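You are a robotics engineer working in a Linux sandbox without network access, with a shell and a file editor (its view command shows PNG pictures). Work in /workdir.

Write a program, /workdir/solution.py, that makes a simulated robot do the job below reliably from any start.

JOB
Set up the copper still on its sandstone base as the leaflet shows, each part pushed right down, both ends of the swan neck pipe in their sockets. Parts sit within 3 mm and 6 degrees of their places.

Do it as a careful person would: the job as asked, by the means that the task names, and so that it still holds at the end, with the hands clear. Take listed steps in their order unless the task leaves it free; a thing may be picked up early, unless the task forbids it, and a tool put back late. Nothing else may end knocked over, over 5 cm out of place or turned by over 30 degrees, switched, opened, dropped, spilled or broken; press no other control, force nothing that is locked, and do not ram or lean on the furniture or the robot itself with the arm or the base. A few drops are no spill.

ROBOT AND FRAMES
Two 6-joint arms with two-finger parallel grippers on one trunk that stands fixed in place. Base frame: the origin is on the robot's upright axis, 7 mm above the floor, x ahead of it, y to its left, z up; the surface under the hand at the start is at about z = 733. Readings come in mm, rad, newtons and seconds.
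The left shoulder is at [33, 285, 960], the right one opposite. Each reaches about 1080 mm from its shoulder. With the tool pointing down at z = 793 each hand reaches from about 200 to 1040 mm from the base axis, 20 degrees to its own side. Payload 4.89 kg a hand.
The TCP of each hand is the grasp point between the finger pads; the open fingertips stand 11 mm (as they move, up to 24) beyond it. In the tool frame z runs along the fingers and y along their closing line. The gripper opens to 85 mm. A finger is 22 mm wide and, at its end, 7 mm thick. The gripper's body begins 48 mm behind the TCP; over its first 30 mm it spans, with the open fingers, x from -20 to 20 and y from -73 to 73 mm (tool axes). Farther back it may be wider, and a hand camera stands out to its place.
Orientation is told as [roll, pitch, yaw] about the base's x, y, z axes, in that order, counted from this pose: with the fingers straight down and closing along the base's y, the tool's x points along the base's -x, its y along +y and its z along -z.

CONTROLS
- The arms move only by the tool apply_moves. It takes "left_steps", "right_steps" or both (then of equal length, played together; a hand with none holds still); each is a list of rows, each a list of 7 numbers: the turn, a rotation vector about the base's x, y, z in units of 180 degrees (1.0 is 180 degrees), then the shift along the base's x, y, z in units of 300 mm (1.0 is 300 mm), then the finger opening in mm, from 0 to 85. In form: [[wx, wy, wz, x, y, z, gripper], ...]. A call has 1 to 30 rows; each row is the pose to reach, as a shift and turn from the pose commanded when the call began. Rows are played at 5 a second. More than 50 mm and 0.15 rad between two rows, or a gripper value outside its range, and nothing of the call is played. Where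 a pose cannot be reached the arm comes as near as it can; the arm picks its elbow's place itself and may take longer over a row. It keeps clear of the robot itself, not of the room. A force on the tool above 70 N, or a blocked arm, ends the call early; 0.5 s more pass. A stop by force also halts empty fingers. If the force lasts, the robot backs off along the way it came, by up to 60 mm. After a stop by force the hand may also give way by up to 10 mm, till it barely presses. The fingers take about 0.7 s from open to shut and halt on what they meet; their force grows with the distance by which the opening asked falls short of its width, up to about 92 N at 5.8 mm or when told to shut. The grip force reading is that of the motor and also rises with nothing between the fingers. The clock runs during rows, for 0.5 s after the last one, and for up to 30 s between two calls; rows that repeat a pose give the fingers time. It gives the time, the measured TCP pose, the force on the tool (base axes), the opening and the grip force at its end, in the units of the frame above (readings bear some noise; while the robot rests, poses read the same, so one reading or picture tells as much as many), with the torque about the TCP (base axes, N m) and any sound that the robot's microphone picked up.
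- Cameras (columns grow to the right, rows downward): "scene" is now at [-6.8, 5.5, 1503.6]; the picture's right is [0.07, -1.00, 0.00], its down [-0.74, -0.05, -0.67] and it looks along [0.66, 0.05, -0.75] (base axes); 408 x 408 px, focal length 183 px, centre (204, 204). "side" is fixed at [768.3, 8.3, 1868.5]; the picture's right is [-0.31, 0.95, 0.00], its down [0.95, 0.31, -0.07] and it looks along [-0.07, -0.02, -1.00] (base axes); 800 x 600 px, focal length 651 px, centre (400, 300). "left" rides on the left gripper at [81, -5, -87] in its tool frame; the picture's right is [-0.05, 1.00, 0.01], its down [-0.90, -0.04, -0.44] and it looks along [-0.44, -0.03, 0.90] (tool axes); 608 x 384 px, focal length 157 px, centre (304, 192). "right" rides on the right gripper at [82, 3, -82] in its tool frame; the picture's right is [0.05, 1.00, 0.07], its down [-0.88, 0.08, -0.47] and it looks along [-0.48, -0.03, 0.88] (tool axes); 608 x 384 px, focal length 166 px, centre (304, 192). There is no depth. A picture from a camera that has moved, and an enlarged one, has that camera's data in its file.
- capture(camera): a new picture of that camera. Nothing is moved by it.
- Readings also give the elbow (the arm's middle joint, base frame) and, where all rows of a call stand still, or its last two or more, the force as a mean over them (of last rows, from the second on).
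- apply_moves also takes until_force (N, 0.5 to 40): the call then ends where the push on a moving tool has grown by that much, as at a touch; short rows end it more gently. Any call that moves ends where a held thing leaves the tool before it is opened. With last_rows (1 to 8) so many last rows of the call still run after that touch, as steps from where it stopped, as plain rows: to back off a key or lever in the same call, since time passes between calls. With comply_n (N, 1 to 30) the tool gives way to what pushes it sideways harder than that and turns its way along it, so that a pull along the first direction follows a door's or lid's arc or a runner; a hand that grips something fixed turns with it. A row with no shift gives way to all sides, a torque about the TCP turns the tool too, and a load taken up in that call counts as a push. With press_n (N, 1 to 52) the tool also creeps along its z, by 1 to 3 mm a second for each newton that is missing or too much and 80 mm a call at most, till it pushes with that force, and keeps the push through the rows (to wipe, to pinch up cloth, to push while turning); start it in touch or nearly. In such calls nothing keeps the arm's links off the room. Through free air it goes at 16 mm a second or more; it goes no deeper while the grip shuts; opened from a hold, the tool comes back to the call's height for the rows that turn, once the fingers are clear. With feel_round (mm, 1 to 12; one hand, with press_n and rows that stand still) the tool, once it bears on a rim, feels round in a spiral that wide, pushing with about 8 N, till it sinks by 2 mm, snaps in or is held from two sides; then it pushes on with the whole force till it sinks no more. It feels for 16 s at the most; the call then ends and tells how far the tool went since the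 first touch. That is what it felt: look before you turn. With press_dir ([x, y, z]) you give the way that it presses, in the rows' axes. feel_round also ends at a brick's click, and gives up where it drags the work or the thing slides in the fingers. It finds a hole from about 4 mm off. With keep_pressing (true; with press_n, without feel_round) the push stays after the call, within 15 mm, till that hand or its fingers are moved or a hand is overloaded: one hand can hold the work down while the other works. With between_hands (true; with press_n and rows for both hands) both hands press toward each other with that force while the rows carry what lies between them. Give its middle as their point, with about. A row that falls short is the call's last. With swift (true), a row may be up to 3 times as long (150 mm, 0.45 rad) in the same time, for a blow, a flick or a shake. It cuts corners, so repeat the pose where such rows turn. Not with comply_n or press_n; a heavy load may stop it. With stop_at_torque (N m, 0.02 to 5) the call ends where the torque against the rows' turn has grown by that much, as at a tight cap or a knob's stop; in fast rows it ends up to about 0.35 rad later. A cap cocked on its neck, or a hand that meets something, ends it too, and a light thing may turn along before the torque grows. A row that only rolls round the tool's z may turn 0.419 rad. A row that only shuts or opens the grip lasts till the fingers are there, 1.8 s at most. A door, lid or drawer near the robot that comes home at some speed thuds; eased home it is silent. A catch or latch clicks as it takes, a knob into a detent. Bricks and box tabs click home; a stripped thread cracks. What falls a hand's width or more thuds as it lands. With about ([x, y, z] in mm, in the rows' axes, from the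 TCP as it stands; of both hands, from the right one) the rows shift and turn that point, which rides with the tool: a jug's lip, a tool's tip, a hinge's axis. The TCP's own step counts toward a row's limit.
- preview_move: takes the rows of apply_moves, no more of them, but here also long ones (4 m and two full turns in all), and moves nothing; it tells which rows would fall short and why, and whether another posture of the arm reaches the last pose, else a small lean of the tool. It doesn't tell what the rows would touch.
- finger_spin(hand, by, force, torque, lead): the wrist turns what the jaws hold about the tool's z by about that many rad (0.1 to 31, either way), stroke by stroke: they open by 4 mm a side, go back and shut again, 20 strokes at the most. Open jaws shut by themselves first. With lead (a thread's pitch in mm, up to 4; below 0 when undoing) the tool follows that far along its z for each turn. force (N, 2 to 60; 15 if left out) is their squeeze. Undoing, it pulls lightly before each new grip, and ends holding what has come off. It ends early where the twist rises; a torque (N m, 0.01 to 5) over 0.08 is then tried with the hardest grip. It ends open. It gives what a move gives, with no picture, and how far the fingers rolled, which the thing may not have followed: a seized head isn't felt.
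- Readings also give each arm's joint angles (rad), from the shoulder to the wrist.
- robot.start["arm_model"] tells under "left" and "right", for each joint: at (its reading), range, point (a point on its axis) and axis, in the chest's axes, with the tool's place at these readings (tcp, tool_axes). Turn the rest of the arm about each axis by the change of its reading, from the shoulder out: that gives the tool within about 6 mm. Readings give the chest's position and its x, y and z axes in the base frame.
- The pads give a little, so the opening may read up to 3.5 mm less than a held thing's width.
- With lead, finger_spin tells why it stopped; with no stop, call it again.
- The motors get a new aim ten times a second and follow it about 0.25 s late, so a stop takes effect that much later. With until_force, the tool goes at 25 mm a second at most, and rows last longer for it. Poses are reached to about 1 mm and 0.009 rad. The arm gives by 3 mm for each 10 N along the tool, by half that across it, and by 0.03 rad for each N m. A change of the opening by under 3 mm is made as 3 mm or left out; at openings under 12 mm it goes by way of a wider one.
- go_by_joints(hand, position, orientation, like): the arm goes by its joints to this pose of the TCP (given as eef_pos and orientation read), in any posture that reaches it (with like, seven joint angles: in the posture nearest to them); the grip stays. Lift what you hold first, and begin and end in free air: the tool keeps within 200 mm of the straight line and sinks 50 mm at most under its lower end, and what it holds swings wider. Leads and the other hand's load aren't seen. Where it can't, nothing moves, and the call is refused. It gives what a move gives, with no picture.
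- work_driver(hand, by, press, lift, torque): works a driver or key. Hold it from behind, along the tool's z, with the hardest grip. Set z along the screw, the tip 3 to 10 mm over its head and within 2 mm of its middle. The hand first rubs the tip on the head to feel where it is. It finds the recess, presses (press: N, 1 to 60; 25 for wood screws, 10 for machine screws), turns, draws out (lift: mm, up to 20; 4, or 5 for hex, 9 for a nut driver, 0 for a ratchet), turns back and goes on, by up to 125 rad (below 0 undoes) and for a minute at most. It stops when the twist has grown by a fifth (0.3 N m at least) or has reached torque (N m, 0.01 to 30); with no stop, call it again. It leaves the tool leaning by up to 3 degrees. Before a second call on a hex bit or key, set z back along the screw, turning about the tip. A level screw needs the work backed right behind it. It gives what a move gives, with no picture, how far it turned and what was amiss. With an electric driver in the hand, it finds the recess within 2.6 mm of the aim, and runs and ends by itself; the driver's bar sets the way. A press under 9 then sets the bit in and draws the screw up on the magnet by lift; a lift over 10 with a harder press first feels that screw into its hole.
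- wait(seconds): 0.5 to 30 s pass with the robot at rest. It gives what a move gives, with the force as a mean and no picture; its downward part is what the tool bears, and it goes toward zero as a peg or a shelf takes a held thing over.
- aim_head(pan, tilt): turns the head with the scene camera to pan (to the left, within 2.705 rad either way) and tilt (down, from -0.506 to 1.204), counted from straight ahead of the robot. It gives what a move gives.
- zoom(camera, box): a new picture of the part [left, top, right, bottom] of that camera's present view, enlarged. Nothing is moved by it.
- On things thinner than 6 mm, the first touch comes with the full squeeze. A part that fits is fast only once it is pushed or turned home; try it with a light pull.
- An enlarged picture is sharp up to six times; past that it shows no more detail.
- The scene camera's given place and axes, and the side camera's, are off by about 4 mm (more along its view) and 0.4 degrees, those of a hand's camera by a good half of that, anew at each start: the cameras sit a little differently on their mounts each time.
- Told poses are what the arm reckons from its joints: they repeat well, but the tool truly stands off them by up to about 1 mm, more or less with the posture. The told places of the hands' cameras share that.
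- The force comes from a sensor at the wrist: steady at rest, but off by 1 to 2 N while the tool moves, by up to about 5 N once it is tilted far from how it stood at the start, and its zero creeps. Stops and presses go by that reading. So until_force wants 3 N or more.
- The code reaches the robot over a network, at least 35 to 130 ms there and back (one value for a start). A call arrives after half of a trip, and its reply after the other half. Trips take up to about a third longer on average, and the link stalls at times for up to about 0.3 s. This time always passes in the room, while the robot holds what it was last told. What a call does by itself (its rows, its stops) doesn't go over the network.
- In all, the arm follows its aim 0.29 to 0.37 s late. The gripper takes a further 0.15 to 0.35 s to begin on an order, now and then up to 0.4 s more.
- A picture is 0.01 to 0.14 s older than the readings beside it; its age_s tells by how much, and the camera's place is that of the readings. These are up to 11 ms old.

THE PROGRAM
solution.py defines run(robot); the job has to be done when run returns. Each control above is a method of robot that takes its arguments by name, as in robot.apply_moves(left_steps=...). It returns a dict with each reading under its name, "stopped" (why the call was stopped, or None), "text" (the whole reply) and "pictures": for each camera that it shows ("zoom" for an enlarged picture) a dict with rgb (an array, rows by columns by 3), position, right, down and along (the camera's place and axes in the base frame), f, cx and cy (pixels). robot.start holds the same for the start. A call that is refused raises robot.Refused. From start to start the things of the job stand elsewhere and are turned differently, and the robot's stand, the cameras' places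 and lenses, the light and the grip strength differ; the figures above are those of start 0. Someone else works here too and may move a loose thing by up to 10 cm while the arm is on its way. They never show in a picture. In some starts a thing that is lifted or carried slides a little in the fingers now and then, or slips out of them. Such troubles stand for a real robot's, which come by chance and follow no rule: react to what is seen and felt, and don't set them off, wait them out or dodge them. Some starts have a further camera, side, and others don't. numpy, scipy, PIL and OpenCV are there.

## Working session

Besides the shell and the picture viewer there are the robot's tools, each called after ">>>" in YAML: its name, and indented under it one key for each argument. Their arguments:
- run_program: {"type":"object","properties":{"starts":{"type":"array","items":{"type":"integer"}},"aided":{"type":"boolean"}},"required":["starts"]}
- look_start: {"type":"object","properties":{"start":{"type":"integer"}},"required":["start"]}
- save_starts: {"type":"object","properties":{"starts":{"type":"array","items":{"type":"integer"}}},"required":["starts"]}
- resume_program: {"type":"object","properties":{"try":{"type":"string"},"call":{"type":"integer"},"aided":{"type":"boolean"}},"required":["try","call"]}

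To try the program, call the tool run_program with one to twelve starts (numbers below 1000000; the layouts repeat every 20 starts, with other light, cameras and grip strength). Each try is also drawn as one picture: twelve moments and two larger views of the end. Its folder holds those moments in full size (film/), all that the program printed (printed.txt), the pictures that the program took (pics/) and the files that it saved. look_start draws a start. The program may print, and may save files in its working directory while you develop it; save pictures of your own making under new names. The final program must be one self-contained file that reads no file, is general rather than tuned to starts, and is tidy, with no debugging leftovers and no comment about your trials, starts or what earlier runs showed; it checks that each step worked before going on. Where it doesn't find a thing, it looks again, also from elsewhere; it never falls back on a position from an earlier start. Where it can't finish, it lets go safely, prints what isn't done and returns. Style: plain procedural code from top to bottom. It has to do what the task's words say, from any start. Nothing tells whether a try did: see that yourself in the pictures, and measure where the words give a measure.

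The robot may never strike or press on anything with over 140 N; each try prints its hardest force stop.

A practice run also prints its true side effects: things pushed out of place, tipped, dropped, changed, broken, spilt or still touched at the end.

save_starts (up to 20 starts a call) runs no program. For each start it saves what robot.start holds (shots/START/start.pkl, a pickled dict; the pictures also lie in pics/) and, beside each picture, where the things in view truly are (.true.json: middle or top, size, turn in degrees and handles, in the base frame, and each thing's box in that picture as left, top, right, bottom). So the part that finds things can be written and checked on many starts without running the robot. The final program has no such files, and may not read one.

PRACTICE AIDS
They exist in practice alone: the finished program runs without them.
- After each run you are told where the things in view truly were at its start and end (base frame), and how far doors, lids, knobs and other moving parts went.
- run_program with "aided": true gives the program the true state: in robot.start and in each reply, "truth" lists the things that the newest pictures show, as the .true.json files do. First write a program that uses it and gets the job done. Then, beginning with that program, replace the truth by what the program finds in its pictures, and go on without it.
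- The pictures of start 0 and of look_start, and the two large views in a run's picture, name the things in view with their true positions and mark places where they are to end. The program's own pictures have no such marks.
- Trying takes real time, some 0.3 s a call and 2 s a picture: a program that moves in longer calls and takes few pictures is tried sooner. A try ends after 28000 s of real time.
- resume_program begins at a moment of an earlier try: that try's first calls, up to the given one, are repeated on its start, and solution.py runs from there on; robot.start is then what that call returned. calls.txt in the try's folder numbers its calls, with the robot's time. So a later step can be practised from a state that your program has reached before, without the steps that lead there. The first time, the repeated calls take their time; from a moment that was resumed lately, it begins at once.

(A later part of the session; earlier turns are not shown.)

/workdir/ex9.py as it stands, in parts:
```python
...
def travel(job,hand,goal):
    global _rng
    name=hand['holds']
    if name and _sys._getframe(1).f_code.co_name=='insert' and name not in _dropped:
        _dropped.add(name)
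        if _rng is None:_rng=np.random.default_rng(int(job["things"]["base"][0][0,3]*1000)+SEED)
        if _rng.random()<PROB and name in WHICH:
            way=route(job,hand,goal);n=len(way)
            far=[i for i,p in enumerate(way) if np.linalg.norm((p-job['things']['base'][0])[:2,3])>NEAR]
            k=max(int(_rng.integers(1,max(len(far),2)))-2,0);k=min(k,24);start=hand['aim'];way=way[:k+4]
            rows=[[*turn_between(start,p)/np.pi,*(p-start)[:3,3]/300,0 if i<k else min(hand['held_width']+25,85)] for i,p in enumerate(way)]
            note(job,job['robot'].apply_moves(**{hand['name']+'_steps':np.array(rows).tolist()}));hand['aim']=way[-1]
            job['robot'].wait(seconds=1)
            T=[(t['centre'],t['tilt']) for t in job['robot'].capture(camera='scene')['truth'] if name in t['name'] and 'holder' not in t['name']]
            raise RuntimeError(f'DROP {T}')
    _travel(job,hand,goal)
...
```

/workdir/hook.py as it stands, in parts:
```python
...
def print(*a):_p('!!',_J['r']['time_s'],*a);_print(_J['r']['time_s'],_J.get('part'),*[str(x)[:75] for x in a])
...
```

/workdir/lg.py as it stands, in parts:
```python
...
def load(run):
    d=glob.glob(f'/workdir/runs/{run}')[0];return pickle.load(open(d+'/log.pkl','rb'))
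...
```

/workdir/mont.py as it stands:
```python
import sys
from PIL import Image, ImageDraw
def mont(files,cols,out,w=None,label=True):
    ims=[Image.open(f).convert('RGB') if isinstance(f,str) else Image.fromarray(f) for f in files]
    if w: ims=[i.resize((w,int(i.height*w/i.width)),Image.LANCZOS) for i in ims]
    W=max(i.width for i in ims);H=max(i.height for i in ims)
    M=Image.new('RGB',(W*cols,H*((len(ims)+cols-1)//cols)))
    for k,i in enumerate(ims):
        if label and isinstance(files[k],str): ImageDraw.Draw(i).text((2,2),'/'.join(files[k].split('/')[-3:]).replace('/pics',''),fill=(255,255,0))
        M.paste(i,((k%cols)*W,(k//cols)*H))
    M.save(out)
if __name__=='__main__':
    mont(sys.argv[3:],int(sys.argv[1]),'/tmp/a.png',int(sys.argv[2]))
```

>>> run_program:
  starts: [200,201,202,203,204,205,206,207,208,209]

```text
start 200: the program ran to its end; ended at 223 s after 129 calls; force stops 1, the hardest at 99 N; side effects: none; picture: runs/033_start200/film.png
truly, at the start (base frame, mm): sandstone still base middle [615.0, 51.0, 791.0], turned 13.0 degrees; brass spirit burner middle [683.0, 312.0, 753.0], turned -31.0 degrees; iron stove drum middle [677.0, -326.0, 761.0], turned 131.0 degrees; copper still pot middle [496.0, 308.0, 769.0], turned -66.0 degrees; brass herb column middle [837.0, 294.0, 753.0], turned 11.0 degrees; copper onion dome middle [752.0, -299.0, 762.0], turned -13.0 degrees; blue scent flask middle [845.0, 122.0, 763.0], turned 152.0 degrees; iron ring bracket middle [670.0, -196.0, 745.0], turned 115.0 degrees; copper cooler drum middle [841.0, -130.0, 776.0], turned -4.0 degrees; copper swan neck pipe middle [851.0, -318.0, 794.0], turned -82.0 degrees; pipe holder middle [851.0, -318.0, 771.0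], turned -82.0 degrees; leaflet middle [1012.0, 261.0, 864.0], turned -86.0 degrees
truly, at the end (base frame, mm): sandstone still base middle [615.0, 50.0, 791.0], turned 13.0 degrees; brass spirit burner middle [558.0, 27.0, 771.0], turned 52.0 degrees; iron stove drum middle [677.0, -326.0, 761.0], turned 131.0 degrees; copper still pot middle [496.0, 308.0, 769.0], turned -66.0 degrees; brass herb column middle [837.0, 294.0, 753.0], turned 11.0 degrees; copper onion dome middle [752.0, -299.0, 762.0], turned -13.0 degrees; blue scent flask middle [845.0, 122.0, 763.0], turned 152.0 degrees; iron ring bracket middle [670.0, -196.0, 745.0], turned 115.0 degrees; copper cooler drum middle [841.0, -130.0, 776.0], turned -4.0 degrees; copper swan neck pipe middle [851.0, -318.0, 794.0], turned -82.0 degrees
Trouble: the burner is not between the fingers.
Trouble: the left hand fell short.
Trouble: the burner is not between the fingers.
Trouble: the fingers didn't close on the burner.
Trouble: the burner is not between the fingers.
Trouble: the burner is not between the fingers.
Trouble: the burner is not between the fingers.
Trouble: the burner is not between the fingers.
Trouble: the burner is not between the fingers.
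Trouble: the burner is not between the fingers.
Trouble: the burner is not between the fingers.
Trouble: the burner is not between the fingers.
Stopped: the burner won't go in.
Not done: burner, stove, pot, column, dome, flask, bracket, cooler, pipe

start 201: the program ran to its end; ended at 402 s after 242 calls; force stops 0; side effects: none; picture: runs/033_start201/film.png
truly, at the start (base frame, mm): sandstone still base middle [635.0, -2.0, 800.0], turned -76.0 degrees; brass spirit burner middle [554.0, -371.0, 763.0], turned -168.0 degrees; iron stove drum middle [561.0, 223.0, 771.0], turned -82.0 degrees; copper still pot middle [570.0, 414.0, 779.0], turned -95.0 degrees; brass herb column middle [780.0, 122.0, 763.0], turned -11.0 degrees; copper onion dome middle [843.0, -28.0, 772.0], turned 35.0 degrees; blue scent flask middle [479.0, 232.0, 773.0], turned -130.0 degrees; iron ring bracket middle [560.0, -249.0, 756.0], turned 87.0 degrees; copper cooler drum middle [510.0, -98.0, 785.0], turned -2.0 degrees; copper swan neck pipe middle [670.0, -301.0, 803.0], turned -103.0 degrees; leaflet middle [978.0, 262.0, 870.0], turned -91.0 degrees; pipe holder middle [670.0, -302.0, 781.0], turned -103.0 degrees
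truly, at the end (base frame, mm): sandstone still base middle [637.0, -2.0, 800.0], turned -76.0 degrees; brass spirit burner middle [621.0, 62.0, 782.0], turned -124.0 degrees; iron stove drum middle [622.0, 62.0, 790.0], turned -139.0 degrees; copper still pot middle [621.0, 62.0, 844.0], turned -124.0 degrees; brass herb column middle [622.0, 62.0, 890.0], turned -28.0 degrees; copper onion dome middle [621.0, 61.0, 927.0], turned 52.0 degrees; blue scent flask middle [654.0, -70.0, 792.0], turned 149.0 degrees; iron ring bracket middle [669.0, -67.0, 838.0], turned -76.0 degrees; copper cooler drum middle [655.0, -71.0, 865.0], turned 9.0 degrees; copper swan neck pipe middle [637.0, -5.0, 940.0], turned -76.0 degrees
Trouble: the stove met nothing in its seat.
Trouble: the stove met nothing in its seat.
Trouble: the flask met nothing in its seat.
The still is set up.

start 202: the program ran to its end; ended at 388 s after 239 calls; force stops 0; side effects: none; picture: runs/033_start202/film.png
truly, at the start (base frame, mm): sandstone still base middle [663.0, 31.0, 796.0], turned 166.0 degrees; brass spirit burner middle [454.0, -10.0, 754.0], turned -142.0 degrees; iron stove drum middle [793.0, 314.0, 762.0], turned 143.0 degrees; copper still pot middle [613.0, 486.0, 772.0], turned -59.0 degrees; brass herb column middle [411.0, 181.0, 754.0], turned -88.0 degrees; copper onion dome middle [674.0, -202.0, 763.0], turned -155.0 degrees; blue scent flask middle [525.0, 262.0, 764.0], turned 34.0 degrees; iron ring bracket middle [586.0, -363.0, 745.0], turned 35.0 degrees; copper cooler drum middle [459.0, -205.0, 779.0], turned 68.0 degrees; copper swan neck pipe middle [813.0, -240.0, 799.0], turned -98.0 degrees; pipe holder middle [813.0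, -240.0, 774.0], turned -98.0 degrees
truly, at the end (base frame, mm): sandstone still base middle [663.0, 31.0, 796.0], turned 166.0 degrees; brass spirit burner middle [735.0, 13.0, 775.0], turned -143.0 degrees; iron stove drum middle [736.0, 13.0, 784.0], turned 104.0 degrees; copper still pot middle [735.0, 13.0, 846.0], turned -96.0 degrees; brass herb column middle [735.0, 12.0, 897.0], turned -93.0 degrees; copper onion dome middle [735.0, 12.0, 940.0], turned -96.0 degrees; blue scent flask middle [586.0, 51.0, 786.0], turned -26.0 degrees; iron ring bracket middle [581.0, 35.0, 839.0], turned 166.0 degrees; copper cooler drum middle [586.0, 52.0, 869.0], turned 84.0 degrees; copper swan neck pipe middle [661.0, 33.0, 954.0], turned 164.0 degrees
Trouble: stopped in row 5 (left hand): the held thing left the tool; the commanded pose is now the measured one.
The still is set up.

start 203: the program ran to its end; ended at 504 s after 306 calls; force stops 0; side effects: none; picture: runs/033_start203/film.png
truly, at the start (base frame, mm): sandstone still base middle [698.0, -29.0, 810.0], turned -95.0 degrees; brass spirit burner middle [826.0, -46.0, 769.0], turned 164.0 degrees; iron stove drum middle [686.0, -300.0, 777.0], turned -14.0 degrees; copper still pot middle [611.0, 262.0, 787.0], turned -85.0 degrees; brass herb column middle [596.0, 172.0, 769.0], turned -76.0 degrees; copper onion dome middle [856.0, 99.0, 778.0], turned -86.0 degrees; blue scent flask middle [463.0, -12.0, 779.0], turned -148.0 degrees; iron ring bracket middle [510.0, -150.0, 760.0], turned -7.0 degrees; copper cooler drum middle [503.0, -287.0, 794.0], turned -137.0 degrees; copper swan neck pipe middle [808.0, -337.0, 813.0], turned -111.0 degrees; pipe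 holder middle [808.0, -337.0, 788.0], turned -111.0 degrees
truly, at the end (base frame, mm): sandstone still base middle [698.0, -29.0, 810.0], turned -95.0 degrees; brass spirit burner middle [705.0, 45.0, 790.0], turned 171.0 degrees; iron stove drum middle [705.0, 45.0, 798.0], turned -2.0 degrees; copper still pot middle [704.0, 45.0, 860.0], turned -96.0 degrees; brass herb column middle [705.0, 45.0, 911.0], turned -85.0 degrees; copper onion dome middle [706.0, 45.0, 953.0], turned -95.0 degrees; blue scent flask middle [691.0, -108.0, 801.0], turned 134.0 degrees; iron ring bracket middle [708.0, -110.0, 853.0], turned -95.0 degrees; copper cooler drum middle [691.0, -108.0, 883.0], turned -130.0 degrees; copper swan neck pipe middle [697.0, -32.0, 968.0], turned -97.0 degrees
Trouble: the stove is not between the fingers.
Trouble: the pipe stops 5 mm short of its seat.
Trouble: the pipe sits 2.9 mm off its place.
Trouble: the pipe sits 3.4 mm off its place.
The still is set up.

start 204: the program ran to its end; ended at 331 s after 214 calls; force stops 0; side effects: none; picture: runs/033_start204/film.png
truly, at the start (base frame, mm): sandstone still base middle [674.0, 2.0, 793.0], turned -5.0 degrees; brass spirit burner middle [858.0, 279.0, 756.0], turned -122.0 degrees; iron stove drum middle [631.0, 324.0, 764.0], turned 5.0 degrees; copper still pot middle [535.0, 289.0, 772.0], turned 57.0 degrees; brass herb column middle [760.0, 249.0, 756.0], turned -160.0 degrees; copper onion dome middle [716.0, -174.0, 765.0], turned -1.0 degrees; blue scent flask middle [524.0, -291.0, 766.0], turned 146.0 degrees; iron ring bracket middle [962.0, -128.0, 749.0], turned 50.0 degrees; copper cooler drum middle [639.0, -241.0, 779.0], turned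 119.0 degrees; copper swan neck pipe middle [786.0, -217.0, 796.0], turned -99.0 degrees; pipe holder middle [786.0, -217.0, 774.0], turned -99.0 degrees
truly, at the end (base frame, mm): sandstone still base middle [675.0, 2.0, 793.0], turned -5.0 degrees; brass spirit burner middle [610.0, 8.0, 775.0], turned -150.0 degrees; iron stove drum middle [610.0, 8.0, 783.0], turned -22.0 degrees; copper still pot middle [610.0, 8.0, 837.0], turned 35.0 degrees; brass herb column middle [610.0, 8.0, 882.0], turned -180.0 degrees; copper onion dome middle [610.0, 8.0, 920.0], turned 9.0 degrees; blue scent flask middle [745.0, -3.0, 785.0], turned -113.0 degrees; iron ring bracket middle [746.0, 11.0, 831.0], turned -5.0 degrees; copper cooler drum middle [745.0, -4.0, 857.0], turned 131.0 degrees; copper swan neck pipe middle [677.0, 1.0, 932.0], turned -6.0 degrees
The still is set up.

start 205: the program ran to its end; ended at 350 s after 222 calls; force stops 0; side effects: none; picture: runs/033_start205/film.png
truly, at the start (base frame, mm): sandstone still base middle [718.0, -103.0, 800.0], turned -82.0 degrees; brass spirit burner middle [782.0, 230.0, 762.0], turned 146.0 degrees; iron stove drum middle [881.0, -190.0, 770.0], turned -174.0 degrees; copper still pot middle [688.0, -454.0, 779.0], turned -26.0 degrees; brass herb column middle [807.0, 70.0, 762.0], turned -114.0 degrees; copper onion dome middle [499.0, 288.0, 771.0], turned -95.0 degrees; blue scent flask middle [576.0, -203.0, 772.0], turned 113.0 degrees; iron ring bracket middle [644.0, -368.0, 755.0], turned 174.0 degrees; copper cooler drum middle [576.0, 69.0, 785.0], turned -27.0 degrees; copper swan neck pipe middle [834.0, -383.0, 803.0], turned -50.0 degrees
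truly, at the end (base frame, mm): sandstone still base middle [718.0, -103.0, 800.0], turned -82.0 degrees; brass spirit burner middle [708.0, -37.0, 782.0], turned 112.0 degrees; iron stove drum middle [709.0, -36.0, 789.0], turned -148.0 degrees; copper still pot middle [709.0, -36.0, 845.0], turned 7.0 degrees; brass herb column middle [709.0, -36.0, 891.0], turned -128.0 degrees; copper onion dome middle [709.0, -37.0, 929.0], turned -116.0 degrees; blue scent flask middle [728.0, -174.0, 791.0], turned 79.0 degrees; iron ring bracket middle [744.0, -172.0, 838.0], turned -82.0 degrees; copper cooler drum middle [728.0, -174.0, 865.0], turned -48.0 degrees; copper swan neck pipe middle [717.0, -105.0, 942.0], turned -83.0 degrees
Trouble: the stove is not between the fingers.
The still is set up.

start 206: the program ran to its end; ended at 438 s after 259 calls; force stops 0; side effects: none; picture: runs/033_start206/film.png
truly, at the start (base frame, mm): sandstone still base middle [784.0, -88.0, 812.0], turned -83.0 degrees; brass spirit burner middle [559.0, -84.0, 771.0], turned -1.0 degrees; iron stove drum middle [655.0, -238.0, 779.0], turned 30.0 degrees; copper still pot middle [610.0, -339.0, 789.0], turned 22.0 degrees; brass herb column middle [716.0, 177.0, 771.0], turned -103.0 degrees; copper onion dome middle [1015.0, -305.0, 780.0], turned -17.0 degrees; blue scent flask middle [622.0, 114.0, 781.0], turned -111.0 degrees; iron ring bracket middle [930.0, -139.0, 762.0], turned -41.0 degrees; copper cooler drum middle [917.0, 91.0, 796.0], turned -2.0 degrees; copper swan neck pipe middle [908.0, -358.0, 816.0], turned -70.0 degrees; leaflet middle [1085.0, 167.0, 873.0], turned -85.0 degrees
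truly, at the end (base frame, mm): sandstone still base middle [786.0, -88.0, 812.0], turned -82.0 degrees; brass spirit burner middle [775.0, -15.0, 792.0], turned 22.0 degrees; iron stove drum middle [776.0, -14.0, 801.0], turned 85.0 degrees; copper still pot middle [777.0, -14.0, 863.0], turned 71.0 degrees; brass herb column middle [777.0, -14.0, 914.0], turned 167.0 degrees; copper onion dome middle [777.0, -15.0, 957.0], turned 4.0 degrees; blue scent flask middle [796.0, -168.0, 803.0], turned 87.0 degrees; iron ring bracket middle [813.0, -165.0, 855.0], turned -82.0 degrees; copper cooler drum middle [796.0, -168.0, 885.0], turned 33.0 degrees; copper swan neck pipe middle [786.0, -92.0, 971.0], turned -83.0 degrees
Trouble: stopped in row 7 (right hand): the held thing left the tool; the commanded pose is now the measured one.
Trouble: the right hand fell short.
Trouble: stopped in row 3 (right hand): the held thing left the tool; the commanded pose is now the measured one.
The still is set up.

start 207: the program ran to its end; ended at 340 s after 215 calls; force stops 0; side effects: none; picture: runs/033_start207/film.png
truly, at the start (base frame, mm): sandstone still base middle [727.0, 101.0, 800.0], turned -92.0 degrees; brass spirit burner middle [612.0, 61.0, 759.0], turned 101.0 degrees; iron stove drum middle [675.0, 434.0, 768.0], turned 97.0 degrees; copper still pot middle [602.0, 315.0, 777.0], turned -163.0 degrees; brass herb column middle [778.0, -151.0, 759.0], turned 139.0 degrees; copper onion dome middle [893.0, 230.0, 769.0], turned 26.0 degrees; blue scent flask middle [534.0, -345.0, 770.0], turned 149.0 degrees; iron ring bracket middle [651.0, -192.0, 751.0], turned -138.0 degrees; copper cooler drum middle [772.0, 292.0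, 784.0], turned 76.0 degrees; copper swan neck pipe middle [957.0, -152.0, 803.0], turned -117.0 degrees
truly, at the end (base frame, mm): sandstone still base middle [727.0, 101.0, 800.0], turned -92.0 degrees; brass spirit burner middle [729.0, 175.0, 780.0], turned 118.0 degrees; iron stove drum middle [730.0, 175.0, 789.0], turned 74.0 degrees; copper still pot middle [730.0, 174.0, 849.0], turned -170.0 degrees; brass herb column middle [730.0, 174.0, 899.0], turned 165.0 degrees; copper onion dome middle [730.0, 175.0, 941.0], turned 17.0 degrees; blue scent flask middle [725.0, 23.0, 791.0], turned 113.0 degrees; iron ring bracket middle [741.0, 23.0, 842.0], turned -92.0 degrees; copper cooler drum middle [724.0, 23.0, 872.0], turned 17.0 degrees; copper swan neck pipe middle [726.0, 99.0, 955.0], turned -93.0 degrees
The still is set up.

start 208: the program ran to its end; ended at 385 s after 235 calls; force stops 0; side effects: none; picture: runs/033_start208/film.png
truly, at the start (base frame, mm): sandstone still base middle [605.0, -94.0, 792.0], turned 174.0 degrees; brass spirit burner middle [513.0, -445.0, 751.0], turned -179.0 degrees; iron stove drum middle [861.0, -179.0, 759.0], turned -37.0 degrees; copper still pot middle [549.0, 95.0, 769.0], turned 43.0 degrees; brass herb column middle [685.0, 98.0, 751.0], turned -114.0 degrees; copper onion dome middle [566.0, 220.0, 760.0], turned -179.0 degrees; blue scent flask middle [890.0, 233.0, 762.0], turned -138.0 degrees; iron ring bracket middle [514.0, -290.0, 743.0], turned -150.0 degrees; copper cooler drum middle [698.0, -265.0, 776.0], turned -112.0 degrees; copper swan neck pipe middle [851.0, -377.0, 795.0], turned -137.0 degrees
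truly, at the end (base frame, mm): sandstone still base middle [605.0, -94.0, 792.0], turned 174.0 degrees; brass spirit burner middle [677.0, -102.0, 772.0], turned -137.0 degrees; iron stove drum middle [676.0, -102.0, 780.0], turned -29.0 degrees; copper still pot middle [676.0, -103.0, 841.0], turned 21.0 degrees; brass herb column middle [677.0, -102.0, 891.0], turned -120.0 degrees; copper onion dome middle [678.0, -102.0, 933.0], turned 158.0 degrees; blue scent flask middle [527.0, -86.0, 782.0], turned 159.0 degrees; iron ring bracket middle [525.0, -103.0, 834.0], turned 174.0 degrees; copper cooler drum middle [527.0, -86.0, 863.0], turned -91.0 degrees; copper swan neck pipe middle [603.0, -93.0, 947.0], turned 173.0 degrees
The still is set up.

start 209: the program ran to its end; ended at 328 s after 214 calls; force stops 0; side effects: none; picture: runs/033_start209/film.png
truly, at the start (base frame, mm): sandstone still base middle [589.0, 243.0, 803.0], turned -121.0 degrees; brass spirit burner middle [828.0, 434.0, 764.0], turned 139.0 degrees; iron stove drum middle [611.0, -207.0, 772.0], turned 166.0 degrees; copper still pot middle [642.0, -42.0, 781.0], turned -152.0 degrees; brass herb column middle [813.0, 134.0, 764.0], turned 58.0 degrees; copper onion dome middle [730.0, 520.0, 773.0], turned 166.0 degrees; blue scent flask middle [866.0, -282.0, 774.0], turned -77.0 degrees; iron ring bracket middle [506.0, -8.0, 756.0], turned -77.0 degrees; copper cooler drum middle [814.0, 250.0, 788.0], turned -74.0 degrees; copper swan neck pipe middle [894.0, -113.0, 806.0], turned -88.0 degrees
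truly, at the end (base frame, mm): sandstone still base middle [589.0, 243.0, 803.0], turned -121.0 degrees; brass spirit burner middle [625.0, 303.0, 784.0], turned 123.0 degrees; iron stove drum middle [624.0, 303.0, 792.0], turned -157.0 degrees; copper still pot middle [625.0, 302.0, 850.0], turned -116.0 degrees; brass herb column middle [625.0, 302.0, 897.0], turned 72.0 degrees; copper onion dome middle [626.0, 301.0, 937.0], turned 154.0 degrees; blue scent flask middle [551.0, 180.0, 794.0], turned -155.0 degrees; iron ring bracket middle [563.0, 172.0, 843.0], turned -121.0 degrees; copper cooler drum middle [549.0, 180.0, 871.0], turned -83.0 degrees; copper swan neck pipe middle [586.0, 241.0, 950.0], turned -123.0 degrees
The still is set up.
```

```bash
cd /workdir && ls runs/033_start200 runs/033_start200/pics | tr '\n' ' ' | sed 's/[0-9a-z_]*\.json//g' | cut -c1-1100; echo; sed -n 33,62p runs/033_start200/calls.txt | tr '\n' ';' | sed 's/apply_moves/mv/g'
```

```text
runs/033_start200: calls.txt film film.png pics printed.txt solution.py  runs/033_start200/pics:  000_left.png  000_right.png  000_scene.png  000_side.png  002_scene.png  006_zoom.png  007_zoom.png  008_zoom.png  009_zoom.png  010_zoom.png  011_zoom.png  014_zoom.png  016_zoom.png  019_zoom.png  021_zoom.png  025_zoom.png  028_zoom.png  030_zoom.png  033_zoom.png  035_zoom.png  036_zoom.png  037_zoom.png  038_zoom.png  039_zoom.png  040_zoom.png  043_zoom.png  046_zoom.png  049_zoom.png  051_zoom.png  055_zoom.png  060_zoom.png  065_zoom.png  067_zoom.png  071_zoom.png  075_zoom.png  078_zoom.png  081_zoom.png  087_zoom.png  090_zoom.png  093_zoom.png  096_zoom.png  098_zoom.png  102_zoom.png  104_zoom.png  107_zoom.png  110_zoom.png  114_zoom.png  116_zoom.png  120_zoom.png  122_zoom.png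  125_zoom.png  128_zoom.png  130_zoom.png  133_zoom.png  136_zoom.png  138_zoom.png  141_zoom.png  144_zoom.png  148_zoom.png  150_zoom.png  153_zoom.png 

33 49.0 s zoom;34 49.1 s zoom;35 57.1 s mv;36 57.2 s zoom;37 59.1 s mv;38 61.4 s mv;39 61.5 s zoom;40 63.7 s mv;41 63.8 s zoom;42 65.6 s mv;43 65.7 s zoom;44 67.7 s mv;45 69.9 s mv;46 70.0 s zoom;47 72.0 s mv;48 73.3 s mv;49 76.8 s mv;50 76.8 s zoom;51 78.8 s mv;52 79.9 s mv;53 82.7 s mv;54 82.7 s zoom;55 85.4 s mv;56 85.5 s zoom;57 87.8 s mv;58 90.1 s mv;59 90.1 s zoom;60 94.2 s mv;61 97.9 s mv;62 98.0 s zoom;
```

View /workdir/runs/033_start200/film.png

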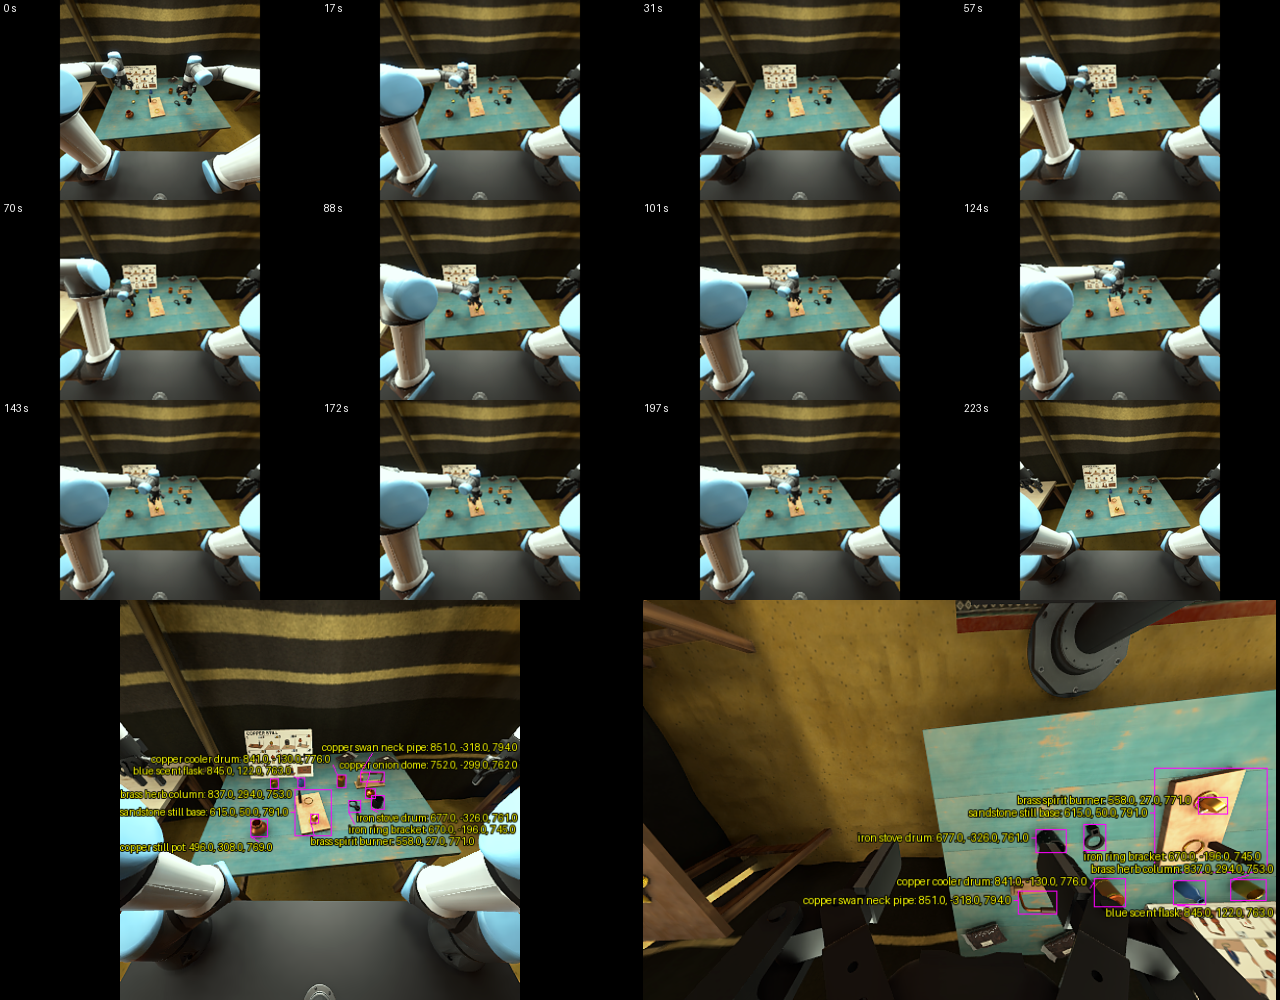

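```bash
cd /workdir && cat > pv.py <<'E'
import sys,glob,numpy as np
from PIL import Image
from mont import mont
mont([np.array(Image.open(glob.glob(f'/workdir/runs/{sys.argv[3]}/pics/{int(i):03d}_*.png')[0]).convert('RGB')) for i in sys.argv[4].split(',')],int(sys.argv[1]),'/tmp/a.png',int(sys.argv[2]))
E
python3 pv.py 4 380 033_start200 55,60,65,67,71,75,78,81,87,90,93,153; for i in 060 065 067 071; do python3 -c "
import json;print(json.load(open('/workdir/runs/033_start200/pics/${i}_zoom.json')))" | cut -c1-200; done
```

```text
{'position': [543.9, 67.1, 926.7], 'right': [0.9528, 0.3027, -0.0233], 'down': [0.2792, -0.8437, 0.4587], 'along': [0.1192, -0.4435, -0.8883], 'f': 243.8, 'cx': 200.0, 'cy': 251.1, 'age_s': 0.026}
{'position': [525.9, 55.5, 1002.3], 'right': [0.5519, 0.8332, -0.0319], 'down': [0.7533, -0.4818, 0.4476], 'along': [0.3577, -0.271, -0.8936], 'f': 284.6, 'cx': 300.9, 'cy': 296.2, 'age_s': 0.049}
{'position': [486.9, 88.2, 967.1], 'right': [0.5308, 0.8453, -0.0604], 'down': [0.7576, -0.4415, 0.4807], 'along': [0.3797, -0.3009, -0.8748], 'f': 256.4, 'cx': 308.2, 'cy': 218.8, 'age_s': 0.032}
{'position': [484.8, 86.9, 888.9], 'right': [0.4995, 0.8643, -0.0594], 'down': [0.7843, -0.4221, 0.4547], 'along': [0.3679, -0.2738, -0.8886], 'f': 638.4, 'cx': 340.9, 'cy': 74.3, 'age_s': 0.037}
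```

View /tmp/a.png

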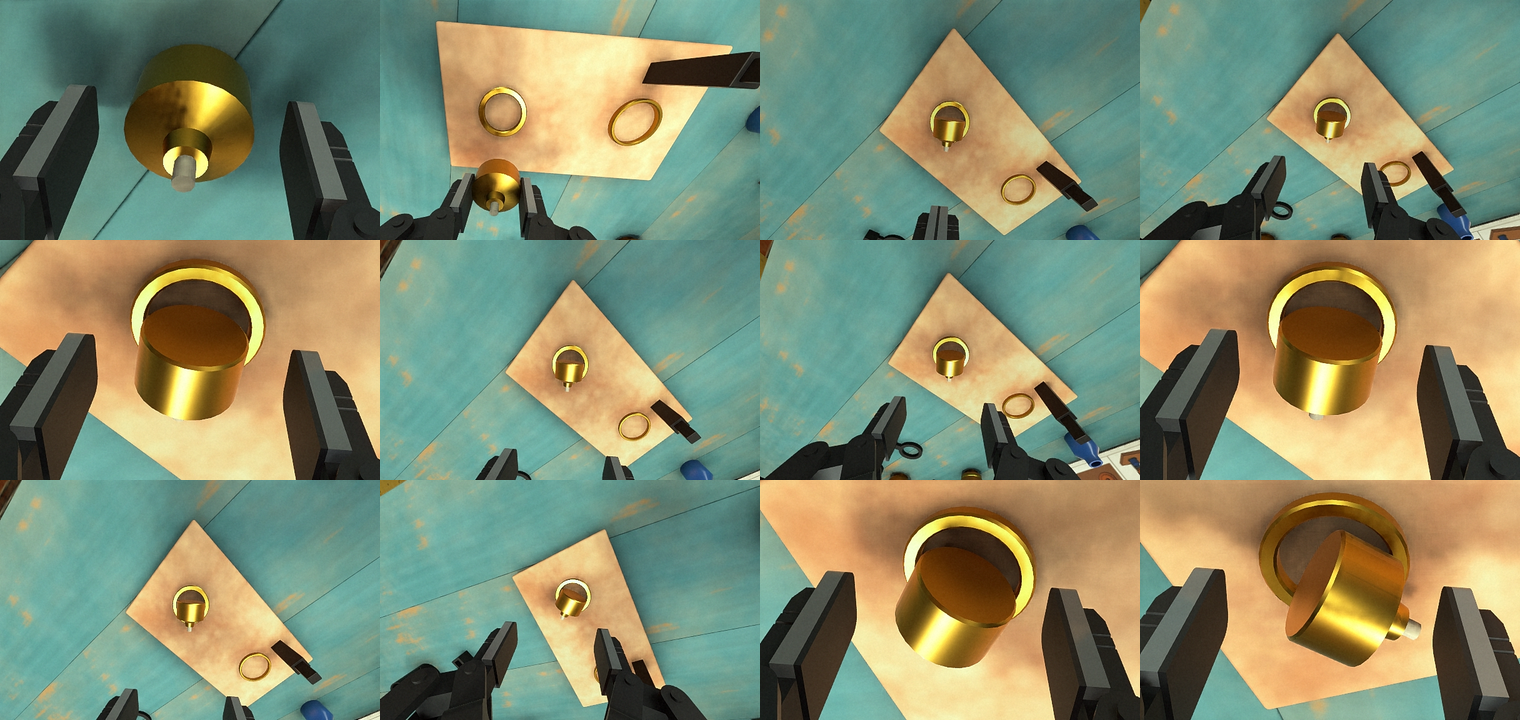

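```bash
cd /workdir && ls runs/033_start201/pics | grep png | sed -n 30,42p | tr '\n' ' '; python3 pv.py 4 380 033_start201 $(ls runs/033_start201/pics | grep png | sed -n 32,39p | cut -c1-3 | paste -sd,)
```

```text
059_zoom.png 063_zoom.png 065_zoom.png 069_zoom.png 074_zoom.png 076_zoom.png 084_zoom.png 087_zoom.png 094_zoom.png 097_zoom.png 102_zoom.png 105_zoom.png 109_zoom.png 
```

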